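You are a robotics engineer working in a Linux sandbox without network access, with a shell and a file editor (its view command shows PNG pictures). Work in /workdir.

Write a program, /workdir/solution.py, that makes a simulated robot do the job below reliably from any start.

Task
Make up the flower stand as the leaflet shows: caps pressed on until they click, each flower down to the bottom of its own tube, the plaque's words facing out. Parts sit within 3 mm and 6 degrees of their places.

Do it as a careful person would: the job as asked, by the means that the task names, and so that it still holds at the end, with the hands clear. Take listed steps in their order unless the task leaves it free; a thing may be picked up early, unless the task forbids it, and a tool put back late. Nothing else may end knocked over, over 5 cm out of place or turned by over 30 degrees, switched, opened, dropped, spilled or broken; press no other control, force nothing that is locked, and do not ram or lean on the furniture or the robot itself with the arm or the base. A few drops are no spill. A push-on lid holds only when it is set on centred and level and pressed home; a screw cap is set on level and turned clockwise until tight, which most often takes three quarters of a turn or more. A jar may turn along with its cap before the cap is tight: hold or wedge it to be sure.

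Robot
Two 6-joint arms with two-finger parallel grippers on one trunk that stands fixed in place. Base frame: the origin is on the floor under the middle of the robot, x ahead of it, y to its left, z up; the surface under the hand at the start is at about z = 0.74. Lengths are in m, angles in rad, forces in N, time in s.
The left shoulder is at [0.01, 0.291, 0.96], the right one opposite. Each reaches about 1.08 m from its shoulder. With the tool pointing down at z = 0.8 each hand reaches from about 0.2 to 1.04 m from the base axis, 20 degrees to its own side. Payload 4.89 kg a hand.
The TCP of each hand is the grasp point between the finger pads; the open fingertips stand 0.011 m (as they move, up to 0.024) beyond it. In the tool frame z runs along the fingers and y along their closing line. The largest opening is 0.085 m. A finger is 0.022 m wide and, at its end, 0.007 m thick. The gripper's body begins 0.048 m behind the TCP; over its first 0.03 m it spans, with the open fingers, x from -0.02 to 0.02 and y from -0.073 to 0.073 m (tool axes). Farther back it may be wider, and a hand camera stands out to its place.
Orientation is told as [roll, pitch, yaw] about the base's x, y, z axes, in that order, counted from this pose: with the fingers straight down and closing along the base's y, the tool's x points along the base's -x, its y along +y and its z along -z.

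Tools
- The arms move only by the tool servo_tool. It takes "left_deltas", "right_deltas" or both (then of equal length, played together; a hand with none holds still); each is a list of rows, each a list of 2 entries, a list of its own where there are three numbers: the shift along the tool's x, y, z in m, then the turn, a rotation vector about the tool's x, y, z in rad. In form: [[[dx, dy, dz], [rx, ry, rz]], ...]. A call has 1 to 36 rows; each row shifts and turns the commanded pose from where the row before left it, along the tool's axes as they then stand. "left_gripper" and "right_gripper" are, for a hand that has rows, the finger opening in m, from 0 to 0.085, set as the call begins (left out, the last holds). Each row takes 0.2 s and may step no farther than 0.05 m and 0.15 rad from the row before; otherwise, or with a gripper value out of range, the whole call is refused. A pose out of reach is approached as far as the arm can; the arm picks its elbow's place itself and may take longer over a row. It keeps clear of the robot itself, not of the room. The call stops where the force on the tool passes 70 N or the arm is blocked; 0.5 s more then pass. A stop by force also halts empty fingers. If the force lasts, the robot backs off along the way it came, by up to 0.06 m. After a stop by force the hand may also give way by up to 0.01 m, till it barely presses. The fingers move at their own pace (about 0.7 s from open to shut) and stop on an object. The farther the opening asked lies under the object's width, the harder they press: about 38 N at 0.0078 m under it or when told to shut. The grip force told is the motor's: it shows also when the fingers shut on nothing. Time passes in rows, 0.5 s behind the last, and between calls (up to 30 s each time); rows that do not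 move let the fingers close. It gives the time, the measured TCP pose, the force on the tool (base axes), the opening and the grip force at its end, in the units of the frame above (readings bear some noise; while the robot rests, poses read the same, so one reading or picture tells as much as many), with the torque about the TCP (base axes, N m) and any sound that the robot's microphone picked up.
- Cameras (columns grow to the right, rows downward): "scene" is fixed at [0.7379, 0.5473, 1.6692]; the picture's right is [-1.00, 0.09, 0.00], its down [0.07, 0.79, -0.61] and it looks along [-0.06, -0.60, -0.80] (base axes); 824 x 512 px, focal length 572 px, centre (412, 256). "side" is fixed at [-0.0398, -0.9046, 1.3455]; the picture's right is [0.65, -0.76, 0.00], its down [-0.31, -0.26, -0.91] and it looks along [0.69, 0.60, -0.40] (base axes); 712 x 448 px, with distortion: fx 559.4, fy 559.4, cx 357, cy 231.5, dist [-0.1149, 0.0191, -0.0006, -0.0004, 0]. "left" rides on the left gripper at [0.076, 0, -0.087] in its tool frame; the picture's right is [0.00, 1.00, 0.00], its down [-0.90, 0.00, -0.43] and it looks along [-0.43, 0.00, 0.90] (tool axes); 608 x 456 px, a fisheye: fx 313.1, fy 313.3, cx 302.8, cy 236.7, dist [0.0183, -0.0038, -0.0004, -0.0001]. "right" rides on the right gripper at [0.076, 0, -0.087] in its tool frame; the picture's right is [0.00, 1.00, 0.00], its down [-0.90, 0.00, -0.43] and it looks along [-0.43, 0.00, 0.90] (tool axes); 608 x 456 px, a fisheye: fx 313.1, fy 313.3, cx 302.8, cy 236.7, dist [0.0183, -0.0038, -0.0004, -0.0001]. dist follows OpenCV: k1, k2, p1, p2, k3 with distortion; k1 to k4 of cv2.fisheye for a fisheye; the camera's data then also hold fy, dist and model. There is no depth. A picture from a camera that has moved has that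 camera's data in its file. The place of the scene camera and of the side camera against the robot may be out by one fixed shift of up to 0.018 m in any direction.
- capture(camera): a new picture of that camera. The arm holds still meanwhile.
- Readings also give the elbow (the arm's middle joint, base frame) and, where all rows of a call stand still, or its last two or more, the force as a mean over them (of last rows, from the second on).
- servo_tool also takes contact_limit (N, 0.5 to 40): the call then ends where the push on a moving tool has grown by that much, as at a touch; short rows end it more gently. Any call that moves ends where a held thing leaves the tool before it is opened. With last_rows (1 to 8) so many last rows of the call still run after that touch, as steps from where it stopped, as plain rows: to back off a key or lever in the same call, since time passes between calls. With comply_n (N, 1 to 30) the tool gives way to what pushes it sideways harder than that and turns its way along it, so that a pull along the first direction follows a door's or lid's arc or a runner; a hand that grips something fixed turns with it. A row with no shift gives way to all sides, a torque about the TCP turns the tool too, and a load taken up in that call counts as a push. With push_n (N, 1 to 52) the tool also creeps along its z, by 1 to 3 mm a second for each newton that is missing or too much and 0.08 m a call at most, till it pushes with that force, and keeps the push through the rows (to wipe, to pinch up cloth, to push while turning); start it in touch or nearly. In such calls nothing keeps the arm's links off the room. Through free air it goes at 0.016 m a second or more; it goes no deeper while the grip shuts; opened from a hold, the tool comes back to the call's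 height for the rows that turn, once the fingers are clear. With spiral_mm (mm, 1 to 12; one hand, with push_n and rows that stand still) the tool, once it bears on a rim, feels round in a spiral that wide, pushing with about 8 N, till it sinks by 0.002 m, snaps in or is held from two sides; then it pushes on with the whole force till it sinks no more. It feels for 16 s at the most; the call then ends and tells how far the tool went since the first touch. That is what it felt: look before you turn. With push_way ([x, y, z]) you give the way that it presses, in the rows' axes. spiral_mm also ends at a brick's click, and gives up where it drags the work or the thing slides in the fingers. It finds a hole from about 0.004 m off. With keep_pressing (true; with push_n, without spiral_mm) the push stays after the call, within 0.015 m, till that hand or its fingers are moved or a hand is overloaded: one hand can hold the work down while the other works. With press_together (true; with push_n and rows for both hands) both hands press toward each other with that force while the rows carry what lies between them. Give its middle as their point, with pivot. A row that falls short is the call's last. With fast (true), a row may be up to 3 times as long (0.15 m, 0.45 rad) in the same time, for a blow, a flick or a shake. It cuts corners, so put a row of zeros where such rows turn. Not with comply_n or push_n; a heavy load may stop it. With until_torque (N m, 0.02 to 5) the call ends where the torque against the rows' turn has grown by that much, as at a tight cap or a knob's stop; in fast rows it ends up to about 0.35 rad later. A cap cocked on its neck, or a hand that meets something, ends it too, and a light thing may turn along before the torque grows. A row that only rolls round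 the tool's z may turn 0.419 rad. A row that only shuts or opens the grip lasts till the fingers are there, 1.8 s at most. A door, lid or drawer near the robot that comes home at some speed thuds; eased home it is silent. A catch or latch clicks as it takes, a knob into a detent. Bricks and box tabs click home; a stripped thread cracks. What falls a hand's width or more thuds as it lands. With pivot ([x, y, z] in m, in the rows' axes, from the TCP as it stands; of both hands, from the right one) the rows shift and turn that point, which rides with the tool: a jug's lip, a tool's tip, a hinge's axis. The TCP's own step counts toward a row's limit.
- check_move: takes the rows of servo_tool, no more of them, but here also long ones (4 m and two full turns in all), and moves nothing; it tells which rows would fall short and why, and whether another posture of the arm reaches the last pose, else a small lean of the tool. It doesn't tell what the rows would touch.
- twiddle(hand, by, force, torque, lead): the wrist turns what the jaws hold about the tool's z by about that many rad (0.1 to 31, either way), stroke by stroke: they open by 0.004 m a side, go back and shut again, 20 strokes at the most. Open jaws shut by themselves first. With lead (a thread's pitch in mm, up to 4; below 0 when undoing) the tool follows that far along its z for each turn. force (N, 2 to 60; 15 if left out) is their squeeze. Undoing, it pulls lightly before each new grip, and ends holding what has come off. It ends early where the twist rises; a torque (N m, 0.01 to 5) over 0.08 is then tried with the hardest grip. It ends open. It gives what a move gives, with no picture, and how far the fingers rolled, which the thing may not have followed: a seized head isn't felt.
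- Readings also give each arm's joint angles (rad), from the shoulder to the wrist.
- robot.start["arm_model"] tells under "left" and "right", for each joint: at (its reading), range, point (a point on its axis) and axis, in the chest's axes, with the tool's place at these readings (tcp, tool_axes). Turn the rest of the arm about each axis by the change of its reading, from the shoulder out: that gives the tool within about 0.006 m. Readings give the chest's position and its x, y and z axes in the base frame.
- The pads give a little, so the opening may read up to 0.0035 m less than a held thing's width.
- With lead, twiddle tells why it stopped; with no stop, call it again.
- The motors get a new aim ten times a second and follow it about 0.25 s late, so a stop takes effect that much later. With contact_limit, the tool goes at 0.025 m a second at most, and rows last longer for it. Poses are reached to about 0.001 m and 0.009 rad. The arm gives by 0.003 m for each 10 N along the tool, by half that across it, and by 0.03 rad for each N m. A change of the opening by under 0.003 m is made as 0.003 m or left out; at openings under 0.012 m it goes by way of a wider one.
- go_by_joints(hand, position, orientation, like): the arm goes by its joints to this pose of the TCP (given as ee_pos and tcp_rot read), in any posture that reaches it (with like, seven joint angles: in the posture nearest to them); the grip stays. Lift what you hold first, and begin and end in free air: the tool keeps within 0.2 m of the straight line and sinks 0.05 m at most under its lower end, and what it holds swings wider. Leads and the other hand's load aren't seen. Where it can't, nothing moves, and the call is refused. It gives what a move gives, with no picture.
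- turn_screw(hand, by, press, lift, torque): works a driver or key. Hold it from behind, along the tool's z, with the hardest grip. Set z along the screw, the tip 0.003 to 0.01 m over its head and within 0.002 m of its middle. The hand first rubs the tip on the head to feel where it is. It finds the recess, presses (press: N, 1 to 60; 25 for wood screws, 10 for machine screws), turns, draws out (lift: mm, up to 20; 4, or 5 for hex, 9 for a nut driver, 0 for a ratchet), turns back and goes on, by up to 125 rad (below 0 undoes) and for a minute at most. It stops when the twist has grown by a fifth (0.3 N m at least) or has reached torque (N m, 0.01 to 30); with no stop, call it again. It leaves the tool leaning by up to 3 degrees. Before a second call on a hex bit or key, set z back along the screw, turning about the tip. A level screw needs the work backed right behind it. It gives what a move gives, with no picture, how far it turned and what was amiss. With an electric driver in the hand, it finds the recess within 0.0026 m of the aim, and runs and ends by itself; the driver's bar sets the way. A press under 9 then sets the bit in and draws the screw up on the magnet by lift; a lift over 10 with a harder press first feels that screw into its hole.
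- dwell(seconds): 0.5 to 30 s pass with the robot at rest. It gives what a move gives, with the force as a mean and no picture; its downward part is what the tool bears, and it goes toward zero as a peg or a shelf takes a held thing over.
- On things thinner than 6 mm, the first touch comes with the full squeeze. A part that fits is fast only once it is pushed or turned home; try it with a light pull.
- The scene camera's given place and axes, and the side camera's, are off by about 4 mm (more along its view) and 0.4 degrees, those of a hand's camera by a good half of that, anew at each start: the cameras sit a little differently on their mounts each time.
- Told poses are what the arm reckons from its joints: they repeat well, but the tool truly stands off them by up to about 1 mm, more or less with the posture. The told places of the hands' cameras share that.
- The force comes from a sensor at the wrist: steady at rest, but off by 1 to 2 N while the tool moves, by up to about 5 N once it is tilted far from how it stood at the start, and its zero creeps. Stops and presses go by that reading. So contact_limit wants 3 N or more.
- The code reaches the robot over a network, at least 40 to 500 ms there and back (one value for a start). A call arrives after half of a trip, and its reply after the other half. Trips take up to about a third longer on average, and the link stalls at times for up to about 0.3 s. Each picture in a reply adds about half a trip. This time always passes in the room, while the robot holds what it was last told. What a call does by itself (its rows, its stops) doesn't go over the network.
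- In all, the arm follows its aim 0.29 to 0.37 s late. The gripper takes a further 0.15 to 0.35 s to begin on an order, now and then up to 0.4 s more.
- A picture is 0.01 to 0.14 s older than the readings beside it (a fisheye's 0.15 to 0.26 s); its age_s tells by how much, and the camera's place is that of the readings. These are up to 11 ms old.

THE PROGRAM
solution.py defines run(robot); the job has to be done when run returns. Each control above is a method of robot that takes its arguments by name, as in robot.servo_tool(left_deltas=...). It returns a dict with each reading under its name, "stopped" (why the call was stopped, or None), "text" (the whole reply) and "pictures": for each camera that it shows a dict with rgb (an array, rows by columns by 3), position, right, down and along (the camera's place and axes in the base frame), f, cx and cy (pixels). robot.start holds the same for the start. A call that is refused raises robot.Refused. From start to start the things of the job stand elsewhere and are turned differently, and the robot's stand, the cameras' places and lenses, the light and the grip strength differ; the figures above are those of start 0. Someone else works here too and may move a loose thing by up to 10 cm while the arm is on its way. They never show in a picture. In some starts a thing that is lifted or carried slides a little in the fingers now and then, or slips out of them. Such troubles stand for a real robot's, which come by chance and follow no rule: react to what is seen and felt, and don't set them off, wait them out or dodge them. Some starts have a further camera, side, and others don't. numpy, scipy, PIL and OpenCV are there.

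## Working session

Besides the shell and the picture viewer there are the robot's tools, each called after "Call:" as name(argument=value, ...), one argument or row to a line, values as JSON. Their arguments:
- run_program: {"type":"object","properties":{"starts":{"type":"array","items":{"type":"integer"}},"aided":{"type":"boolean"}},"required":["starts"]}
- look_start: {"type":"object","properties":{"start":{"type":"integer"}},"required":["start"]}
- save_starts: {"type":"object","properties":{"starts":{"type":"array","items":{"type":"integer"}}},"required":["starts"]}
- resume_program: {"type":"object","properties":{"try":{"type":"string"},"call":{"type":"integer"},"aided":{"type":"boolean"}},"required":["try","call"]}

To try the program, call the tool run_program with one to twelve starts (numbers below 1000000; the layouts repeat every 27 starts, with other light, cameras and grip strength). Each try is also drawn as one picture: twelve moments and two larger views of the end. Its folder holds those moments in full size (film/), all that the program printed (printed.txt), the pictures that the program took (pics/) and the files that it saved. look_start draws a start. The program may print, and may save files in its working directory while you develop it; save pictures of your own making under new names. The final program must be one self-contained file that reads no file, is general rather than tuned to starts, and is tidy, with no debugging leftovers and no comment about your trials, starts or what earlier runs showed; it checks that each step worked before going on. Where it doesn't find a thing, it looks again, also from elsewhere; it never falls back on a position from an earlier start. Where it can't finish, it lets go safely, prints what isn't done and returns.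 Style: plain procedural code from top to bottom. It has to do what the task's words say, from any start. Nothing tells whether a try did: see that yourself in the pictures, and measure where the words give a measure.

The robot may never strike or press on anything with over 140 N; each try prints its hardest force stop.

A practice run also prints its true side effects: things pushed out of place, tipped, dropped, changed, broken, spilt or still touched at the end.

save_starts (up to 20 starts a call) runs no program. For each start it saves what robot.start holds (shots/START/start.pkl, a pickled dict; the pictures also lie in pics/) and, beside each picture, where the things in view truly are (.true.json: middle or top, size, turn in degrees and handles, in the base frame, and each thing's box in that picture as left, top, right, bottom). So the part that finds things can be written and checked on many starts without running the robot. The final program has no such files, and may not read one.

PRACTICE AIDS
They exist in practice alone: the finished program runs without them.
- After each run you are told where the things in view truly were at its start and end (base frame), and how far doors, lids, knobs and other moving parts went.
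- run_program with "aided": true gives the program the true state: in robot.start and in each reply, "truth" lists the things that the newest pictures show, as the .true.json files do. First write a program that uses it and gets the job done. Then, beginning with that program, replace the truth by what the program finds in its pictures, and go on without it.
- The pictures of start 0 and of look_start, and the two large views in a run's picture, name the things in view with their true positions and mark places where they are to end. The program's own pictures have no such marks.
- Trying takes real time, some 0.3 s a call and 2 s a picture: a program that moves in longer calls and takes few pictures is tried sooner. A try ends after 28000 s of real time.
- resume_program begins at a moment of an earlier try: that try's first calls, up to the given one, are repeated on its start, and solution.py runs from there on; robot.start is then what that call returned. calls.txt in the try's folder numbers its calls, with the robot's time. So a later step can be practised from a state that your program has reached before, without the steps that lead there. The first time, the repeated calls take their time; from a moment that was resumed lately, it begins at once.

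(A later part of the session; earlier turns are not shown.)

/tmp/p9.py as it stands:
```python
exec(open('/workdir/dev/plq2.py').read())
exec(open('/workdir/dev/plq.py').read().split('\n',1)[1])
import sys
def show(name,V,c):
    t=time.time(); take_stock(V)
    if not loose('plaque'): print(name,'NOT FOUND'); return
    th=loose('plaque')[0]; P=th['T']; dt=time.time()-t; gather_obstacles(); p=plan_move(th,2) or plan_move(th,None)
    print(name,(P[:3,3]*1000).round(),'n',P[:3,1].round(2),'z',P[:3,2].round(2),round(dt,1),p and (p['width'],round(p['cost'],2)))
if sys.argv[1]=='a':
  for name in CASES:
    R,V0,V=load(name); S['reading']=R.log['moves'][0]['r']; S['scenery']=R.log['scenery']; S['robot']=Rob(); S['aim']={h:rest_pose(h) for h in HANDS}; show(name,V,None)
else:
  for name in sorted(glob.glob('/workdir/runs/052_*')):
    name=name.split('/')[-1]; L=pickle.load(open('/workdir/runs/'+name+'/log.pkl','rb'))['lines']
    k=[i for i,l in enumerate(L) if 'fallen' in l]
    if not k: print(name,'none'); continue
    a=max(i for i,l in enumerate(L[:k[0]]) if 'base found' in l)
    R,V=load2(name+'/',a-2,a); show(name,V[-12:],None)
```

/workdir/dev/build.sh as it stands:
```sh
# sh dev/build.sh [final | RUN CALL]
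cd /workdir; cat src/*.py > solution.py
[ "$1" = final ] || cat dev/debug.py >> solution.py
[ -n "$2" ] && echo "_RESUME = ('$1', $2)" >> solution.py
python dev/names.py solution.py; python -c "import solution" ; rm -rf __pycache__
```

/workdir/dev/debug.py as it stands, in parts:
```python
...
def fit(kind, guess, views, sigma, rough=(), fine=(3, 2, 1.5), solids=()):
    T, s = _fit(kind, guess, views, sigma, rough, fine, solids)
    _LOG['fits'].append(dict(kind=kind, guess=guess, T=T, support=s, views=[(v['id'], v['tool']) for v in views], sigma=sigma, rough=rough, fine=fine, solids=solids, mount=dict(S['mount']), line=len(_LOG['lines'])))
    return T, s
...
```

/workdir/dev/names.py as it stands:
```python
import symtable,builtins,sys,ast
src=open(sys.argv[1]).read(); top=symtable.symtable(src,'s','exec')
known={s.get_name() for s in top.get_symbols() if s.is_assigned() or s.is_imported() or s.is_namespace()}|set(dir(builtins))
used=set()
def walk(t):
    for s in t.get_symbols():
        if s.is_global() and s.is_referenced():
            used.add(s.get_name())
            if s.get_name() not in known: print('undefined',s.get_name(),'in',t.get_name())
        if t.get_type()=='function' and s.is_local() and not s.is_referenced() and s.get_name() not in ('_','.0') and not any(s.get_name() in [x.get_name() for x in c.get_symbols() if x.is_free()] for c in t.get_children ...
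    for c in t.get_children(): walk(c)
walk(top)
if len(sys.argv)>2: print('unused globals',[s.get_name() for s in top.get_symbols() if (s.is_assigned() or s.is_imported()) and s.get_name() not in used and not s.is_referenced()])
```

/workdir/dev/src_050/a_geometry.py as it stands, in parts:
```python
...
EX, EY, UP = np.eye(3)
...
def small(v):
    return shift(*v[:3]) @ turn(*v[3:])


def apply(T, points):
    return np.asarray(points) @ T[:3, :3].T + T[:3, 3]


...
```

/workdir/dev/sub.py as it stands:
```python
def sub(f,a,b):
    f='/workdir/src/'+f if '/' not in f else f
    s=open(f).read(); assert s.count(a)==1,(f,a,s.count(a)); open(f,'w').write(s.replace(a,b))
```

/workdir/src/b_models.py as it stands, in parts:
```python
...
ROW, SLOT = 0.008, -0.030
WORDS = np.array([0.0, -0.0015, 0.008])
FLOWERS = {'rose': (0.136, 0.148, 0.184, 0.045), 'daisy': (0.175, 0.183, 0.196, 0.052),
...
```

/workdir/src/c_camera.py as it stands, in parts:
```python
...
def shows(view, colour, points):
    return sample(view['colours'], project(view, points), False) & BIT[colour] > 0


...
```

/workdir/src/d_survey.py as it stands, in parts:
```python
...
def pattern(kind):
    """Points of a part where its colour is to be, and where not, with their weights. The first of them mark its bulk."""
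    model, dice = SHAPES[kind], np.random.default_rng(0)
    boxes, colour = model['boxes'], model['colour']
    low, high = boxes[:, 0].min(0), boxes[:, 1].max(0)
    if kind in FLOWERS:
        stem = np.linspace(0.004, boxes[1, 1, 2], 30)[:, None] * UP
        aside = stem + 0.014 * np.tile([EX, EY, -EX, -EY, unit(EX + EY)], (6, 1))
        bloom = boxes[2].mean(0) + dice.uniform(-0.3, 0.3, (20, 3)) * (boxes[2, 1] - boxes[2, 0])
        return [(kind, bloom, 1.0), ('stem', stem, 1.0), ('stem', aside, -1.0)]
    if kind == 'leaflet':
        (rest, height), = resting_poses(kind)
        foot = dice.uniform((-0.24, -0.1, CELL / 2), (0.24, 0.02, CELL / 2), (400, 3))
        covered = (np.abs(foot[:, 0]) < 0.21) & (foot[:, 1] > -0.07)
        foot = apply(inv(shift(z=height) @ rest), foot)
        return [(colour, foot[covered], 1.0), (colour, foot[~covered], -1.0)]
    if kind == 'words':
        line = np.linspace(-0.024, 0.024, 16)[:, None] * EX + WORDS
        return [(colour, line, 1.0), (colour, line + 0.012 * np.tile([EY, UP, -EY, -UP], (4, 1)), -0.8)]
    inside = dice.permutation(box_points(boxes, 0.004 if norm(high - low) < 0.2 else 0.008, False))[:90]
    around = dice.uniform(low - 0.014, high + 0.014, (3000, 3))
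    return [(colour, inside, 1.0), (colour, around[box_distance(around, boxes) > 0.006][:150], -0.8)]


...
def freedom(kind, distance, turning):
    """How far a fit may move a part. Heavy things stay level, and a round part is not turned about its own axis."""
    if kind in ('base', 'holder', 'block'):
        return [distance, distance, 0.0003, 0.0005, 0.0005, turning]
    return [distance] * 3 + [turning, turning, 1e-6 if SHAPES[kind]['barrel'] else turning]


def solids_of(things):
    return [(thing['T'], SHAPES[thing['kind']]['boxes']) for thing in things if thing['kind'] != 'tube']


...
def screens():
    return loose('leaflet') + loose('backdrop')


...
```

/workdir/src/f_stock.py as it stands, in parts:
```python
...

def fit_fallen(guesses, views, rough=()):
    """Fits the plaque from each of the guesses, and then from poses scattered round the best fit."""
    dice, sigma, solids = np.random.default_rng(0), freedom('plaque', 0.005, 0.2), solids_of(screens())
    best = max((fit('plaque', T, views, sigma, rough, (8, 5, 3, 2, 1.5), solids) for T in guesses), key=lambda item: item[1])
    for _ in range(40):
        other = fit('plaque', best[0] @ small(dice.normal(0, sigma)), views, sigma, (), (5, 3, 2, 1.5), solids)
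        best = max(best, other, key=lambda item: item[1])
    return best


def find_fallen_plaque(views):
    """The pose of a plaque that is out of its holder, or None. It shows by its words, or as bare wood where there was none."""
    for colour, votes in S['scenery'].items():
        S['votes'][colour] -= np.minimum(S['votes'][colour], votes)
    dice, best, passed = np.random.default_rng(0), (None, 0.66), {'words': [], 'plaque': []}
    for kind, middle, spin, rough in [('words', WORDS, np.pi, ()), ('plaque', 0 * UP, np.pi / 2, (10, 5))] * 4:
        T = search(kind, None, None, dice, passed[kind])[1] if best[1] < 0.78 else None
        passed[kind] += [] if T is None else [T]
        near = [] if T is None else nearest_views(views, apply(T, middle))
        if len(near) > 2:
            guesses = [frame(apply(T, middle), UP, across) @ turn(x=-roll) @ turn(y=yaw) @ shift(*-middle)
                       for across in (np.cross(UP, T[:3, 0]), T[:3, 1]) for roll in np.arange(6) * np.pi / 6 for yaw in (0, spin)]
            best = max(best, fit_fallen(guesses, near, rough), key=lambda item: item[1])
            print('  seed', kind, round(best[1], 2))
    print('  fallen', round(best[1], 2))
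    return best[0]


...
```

View /workdir/pics/a.png

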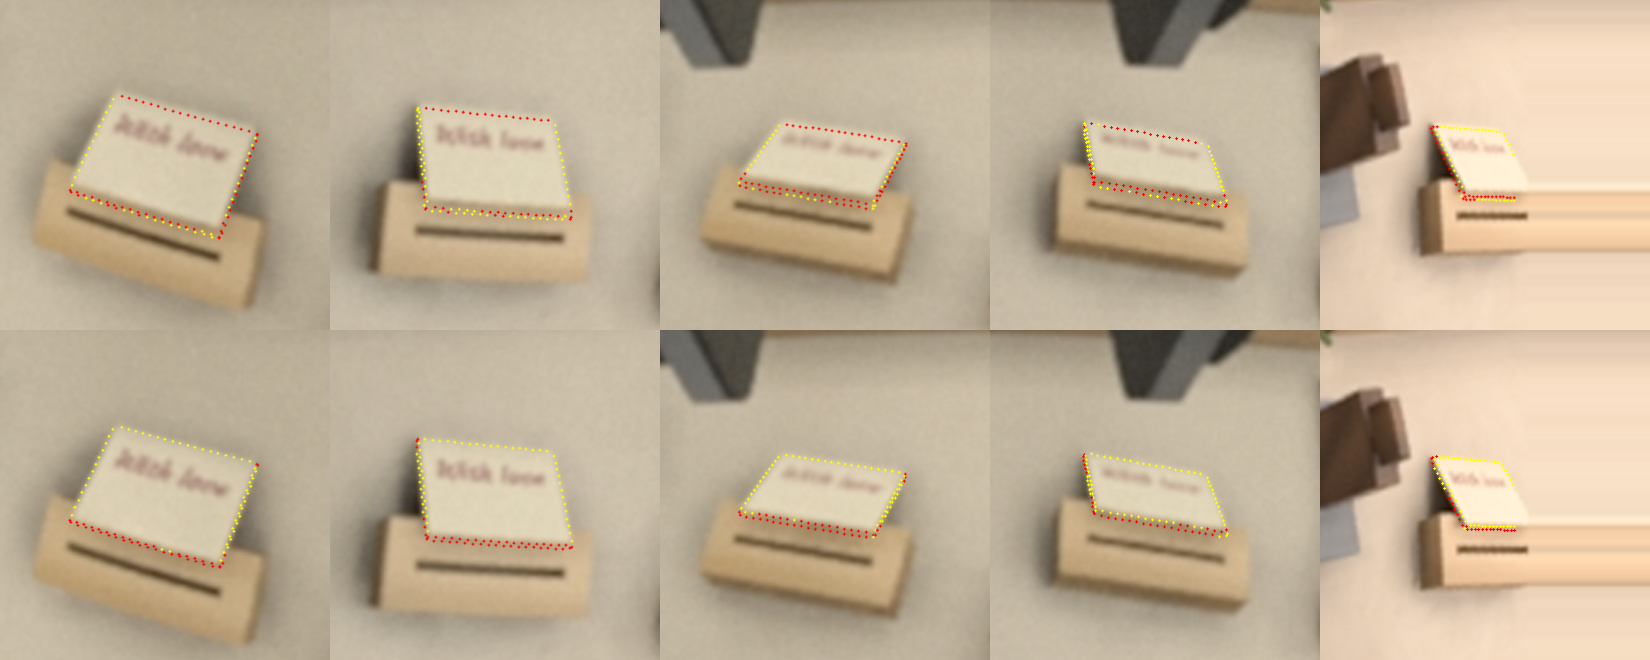

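```bash
cd /workdir && cat > /tmp/e7.py <<'E'
exec(open('/workdir/dev/sub.py').read())
s=open('/workdir/src/f_stock.py').read()
a=s.index("def fit_fallen"); b=s.index("def find_fallen_plaque")
s=s[:a]+'''def fit_fallen(guesses, views, rough=()):
    """Fits the plaque from each of the guesses, then from poses scattered round the best fit. Words in their place add to the support."""
    dice, sigma = np.random.default_rng(0), freedom('plaque', 0.005, 0.2)

    def fitted(guess, *reaches):
        T, support = fit('plaque', guess, views, sigma, *reaches, solids_of(screens()))
        return T, support + 0.5 * np.mean([shows(view, 'ink', apply(T, WORDS)) for view in views])

    best = max((fitted(T, rough, (8, 5, 3, 2, 1.5)) for T in guesses), key=lambda item: item[1])
    for _ in range(40):
        best = max(best, fitted(best[0] @ small(dice.normal(0, sigma)), (), (5, 3, 2, 1.5)), key=lambda item: item[1])
    return best


'''+s[b:]
s=s.replace("[('words', WORDS, np.pi, ())","[('words', WORDS.mean(0), np.pi, ())")
open('/workdir/src/f_stock.py','w').write(s)
sub('b_models.py', "WORDS = np.array([0.0, -0.0015, 0.008])", "WORDS = np.linspace((-0.024, -0.0015, 0.008), (0.024, -0.0015, 0.008), 16)")
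sub('d_survey.py', """        line = np.linspace(-0.024, 0.024, 16)[:, None] * EX + WORDS
        return [(colour, line, 1.0), (colour, line + 0.012""", """        return [(colour, WORDS, 1.0), (colour, WORDS + 0.012""")
E
python /tmp/e7.py; sed -i "s/for name in sorted(glob.glob('\/workdir\/runs\/052_\*')):/for name in sorted(glob.glob('\/workdir\/runs\/052_'+sys.argv[1])):/" /tmp/p9.py; python /tmp/p9.py 'start[39]' | tr '\n' ' '; echo
c() { grep -v "  base \[" runs/$1/log.txt | sed 's/  */ /g' | cut -c1-120; }; c 052_start1 | sed -n '30,200p' | grep -v "base found\|block\|missing\|in holder\|there"
```

```text
  base found 0.97   block 0.67   in holder 0.39   seed words 0.9   fallen 0.9   missing [] 052_start3 [ 584. -342.  753.] n [-0.48  0.09 -0.88] z [ 0.86 -0.14 -0.48] 13.1 None   base found 0.94   block 0.84   in holder 0.24   seed plaque 0.66   seed plaque 0.74   seed plaque 0.74   fallen 0.74   missing [] 052_start9 [625. -64. 772.] n [ 1.   -0.06  0.02] z [-0.03 -0.01  1.  ] 19.9 (0.003, np.float64(0.04)) 
35 look plaque [(0.9)] [0.7 6.1]
36 plan right 0.06 [ 0.594 -0.29 0.8 ] 1 0.027 [0. 0. 1.]
38 grip 2.8 26.2
39 put 0 0
40 DROPPED plaque 141 [ 0.594 -0.29 0.904]
41 TROUBLE forced drop
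45 fallen 0.98
47 FILL 2 plaque call 167 t 326
48 look plaque [(0.86)] [ 0.7 29.6]
49 plan right 0.88 [ 0.529 -0.31 0.756] 1 0.085 [0. 0. 1.]
51 grip 0.0 21.9
52 look plaque [(0.44)] [ 2.5 17. ]
53 plan right 1.18 [ 0.531 -0.311 0.757] 2 0.085 [0. 0. 1.]
55 grip 0.0 22.0
56 look plaque [(0.53)] [2. 6.7]
57 plan right 1.48 [ 0.533 -0.311 0.757] 2 0.085 [0. 0. 1.]
59 TROUBLE stopped in row 1 (right hand): the held thing left the tool
60 TROUBLE stopped in row 2 (right hand): the held thing left the tool
64 fallen 0.98
66 FILL 2 plaque call 247 t 456
67 look plaque [(0.67)] [ 0.7 23.7]
68 plan right 1.32 [ 0.536 -0.33 0.756] 1 0.085 [0. 0. 1.]
70 grip 70.0 31.1
71 short 3.2 3 [0.7, -0.2, -0.5]
72 measure 0.73 [-0.4 0. 0.5] [63.6 0.3 -0.5]
73 words [0.1, -0.36, -0.32, 0.1]
74 offer [ 0.55 -0.1 0.86] [ 0.4 0.79 -0.45] [0.21 0.4 0.89]
75 passed 3.1 [1.1, 3.4, -0.5] [0.3, -0.9, -0.6]
76 put 0 0
78 measure 0.9 [-1.6 -0.2 -3.9] [-1.6 16.1 -0. ]
80 measure 0.87 [0.1 0. 0.3] [ 1. -4.9 -0.3]
81 lower True 3.7 [-0.3, -0.4, 0.8] 2.8
82 lower True 3.6 [-0.2, -0.5, 0.9] 2.8
84 measure 0.7 [-0.1 -0.1 5.1] [ -3.1 -10.1 0. ]
86 measure 0.73 [ 0.1 0. -1.1] [1.7 2.9 1.2]
87 lower False -1.4 [-5.0, 1.7, 24.5] 2.8
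89 seated [(0.57), (0.72), (0.78)] [ 0.3 1.4 14.9] 0.2
90 press 12 False -13.1
92 seated [(0.22), (0.18), (0.34)] [ 1. 2.1 11.2] 1.5
94 seated [(0.31), (0.27), (0.31)] [0.7 1. 0.6] 2.2
96 seated [(0.32), (0.17), (0.23)] [-1.3 0.2 -1.7] 1.3
97 TROUBLE the plaque does not sit in its place
101 fallen 0.87
103 FILL 2 plaque call 372 t 719
104 short 3.1 9 [0.6, 1.0, 0.7]
105 look plaque [(0.77)] [ 1.3 41.1]
106 plan right 1.19 [ 0.617 -0.053 0.779] 2 0.085 [0. 0. 1.]
108 grip 70.0 31.0
109 measure 0.67 [ 0.3 -0.1 1.2] [-85.3 0.7 -4.1]
110 words [0.67, -0.1, -0.09, 0.47]
111 offer [ 0.55 -0.1 0.86] [ 0.4 0.79 -0.45] [0.21 0.4 0.89]
112 passed 3.1 [1.9, 6.1, -2.0] [-1.1, -3.2, 1.1]
113 put 0 0
115 measure 0.94 [ 0.6 0.1 -2.7] [-1.9 -0.2 -0.6]
117 measure 0.89 [-0.1 -0.1 0.5] [-2.1 -7.2 -1.7]
118 lower True 1.0 [-0.2, -0.1, 0.7] 2.8
120 seated [(0.72), (0.64), (0.54)] [0.3 0.4 0.2] 0.2
121 FILL 3 rail call 429 t 829
122 look rail [(0.98)] [ 1.4 48.3]
123 plan left 0.04 [0.509 0.009 0.763] 0 0.072 [0. 0. 1.]
125 grip 47.9 31.8
126 put 0 0
127 DROPPED rail 450 [0.509 0.01 0.813]
128 TROUBLE forced drop
132 FILL 3 rail call 476 t 896
133 look rail [(0.98)] [ 1. 28.8]
134 plan left 0.06 [0.509 0.01 0.764] 0 0.072 [0. 0. 1.]
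136 grip 47.9 31.6
137 put 0 0
139 measure 0.85 [ 0.1 0.8 -6.3] [-1.1 2.5 -2. ]
141 measure 0.84 [-0.2 -0. -0.1] [ 0.7 -0.3 1.2]
142 lower True 0.8 [-0.4, -0.3, 0.5] 47.9
144 seated [(0.95), (0.84), (0.39)] [-0.1 0.2 0.8] 0.1
145 FILL 5 tube call 515 t 970
146 look tube [(0.82)] [0.7 5.6]
147 plan left 0.02 [0.745 0.383 0.863] 2 0.049 [0. 0. 1.]
149 grip 25.2 31.6
150 put 0 0
151 DROPPED tube 537 [0.636 0.009 0.994]
152 TROUBLE forced drop
156 short 3.4 4 [-0.6, -0.4, 0.1]
157 short 3.7 13 [1.3, 0.9, 0.4]
161 FILL 5 tube call 619 t 1177
162 look tube [(0.8)] [ 1.1 16.7]
163 plan left 0.01 [0.755 0.203 0.863] 2 0.049 [0. 0. 1.]
165 grip 25.5 31.2
166 put 0 0
167 short 2.3 26 [2.5, 7.6, 1.6]
169 mate 0.16 [-0.0, 1.1]
170 measure 0.48 [-4.3 -0.4 0.7] [ 1.3 82.9 0. ]
172 mate 0.1 [-0.8, 0.4]
173 measure 0.56 [-5.8 0.2 -0.5] [ 1.7 142.7 -0.4]
174 TROUBLE the left hand met something
175 short 19.8 26 [-0.1, -0.1, -0.5]
177 FILL 5 tube call 667 t 1267
178 put 13 0
179 short 3.1 6 [1.0, 1.8, -0.4]
181 mate 0.09 [-0.5, -1.2]
182 measure 0.66 [-3.9 1.1 0.5] [-0.2 60. 0. ]
184 mate 0.16 [-1.4, -0.2]
185 measure 0.74 [0.3 0.2 0.2] [-4.1 15.4 -0. ]
186 TROUBLE the left hand met something
187 put down [ 0.377 -0.078 0.854] 17
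188 short 7.8 9 [-1.0, 0.6, 0.2]
189 short 3.1 3 [0.1, -0.2, -0.5]
190 short 3.2 9 [0.8, 0.7, -0.1]
194 short 3.1 9 [1.5, 1.4, 0.5]
195 short 3.3 7 [0.1, 0.5, 0.6]
199 FILL 5 tube call 769 t 1474
200 look tube [(0.82)] [0.7 7.5]
201 plan left 0.01 [0.752 0.262 0.863] 2 0.049 [0. 0. 1.]
203 grip 25.2 32.0
204 put 0 0
206 mate 0.2 [-0.2, 0.0]
207 measure 0.7 [-1.2 0.6 2.4] [-0.1 19.3 0.1]
209 mate 0.18 [-0.7, -0.2]
210 measure 0.81 [-0.2 0.3 -1. ] [ -0.1 -15.6 -0.1]
211 TROUBLE the left hand met something
212 short 5.1 12 [0.3, -0.2, -0.4]
214 FILL 5 tube call 813 t 1553
215 put 0 0
217 mate 0.09 [-0.5, 0.3]
218 measure 0.77 [ 4.1 -1.3 1. ] [ -4.1 -116.4 -0. ]
220 mate 0.06 [-0.7, -0.2]
221 measure 0.85 [ 0.8 0.2 -0.3] [ -2. -20.9 0. ]
222 TROUBLE the left hand met something
223 short 7.9 11 [0.3, -0.5, -0.4]
225 FILL 5 tube call 842 t 1601
226 put 8 0
227 short 5.3 7 [-0.1, 0.7, 0.1]
```

```bash
cd /workdir; sh dev/build.sh; wc -l src/*.py solution.py; ls runs | tail -30
```

```text
   191 src/a_geometry.py
   103 src/b_models.py
   233 src/c_camera.py
   228 src/d_survey.py
   344 src/e_motion.py
   243 src/f_stock.py
   253 src/g_plan.py
   767 src/h_handle.py
  2416 solution.py
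  4778 total
048_start7
048_start8
048_start9
048_start92
049_start119
049_start146
049_start149
049_start176
049_start54
049_start59
049_start70
049_start71
049_start74
049_start78
049_start79
049_start80
050_start70
051_start7
052_start1
052_start10
052_start12
052_start13
052_start16
052_start2
052_start3
052_start4
052_start6
052_start7
052_start8
052_start9
```

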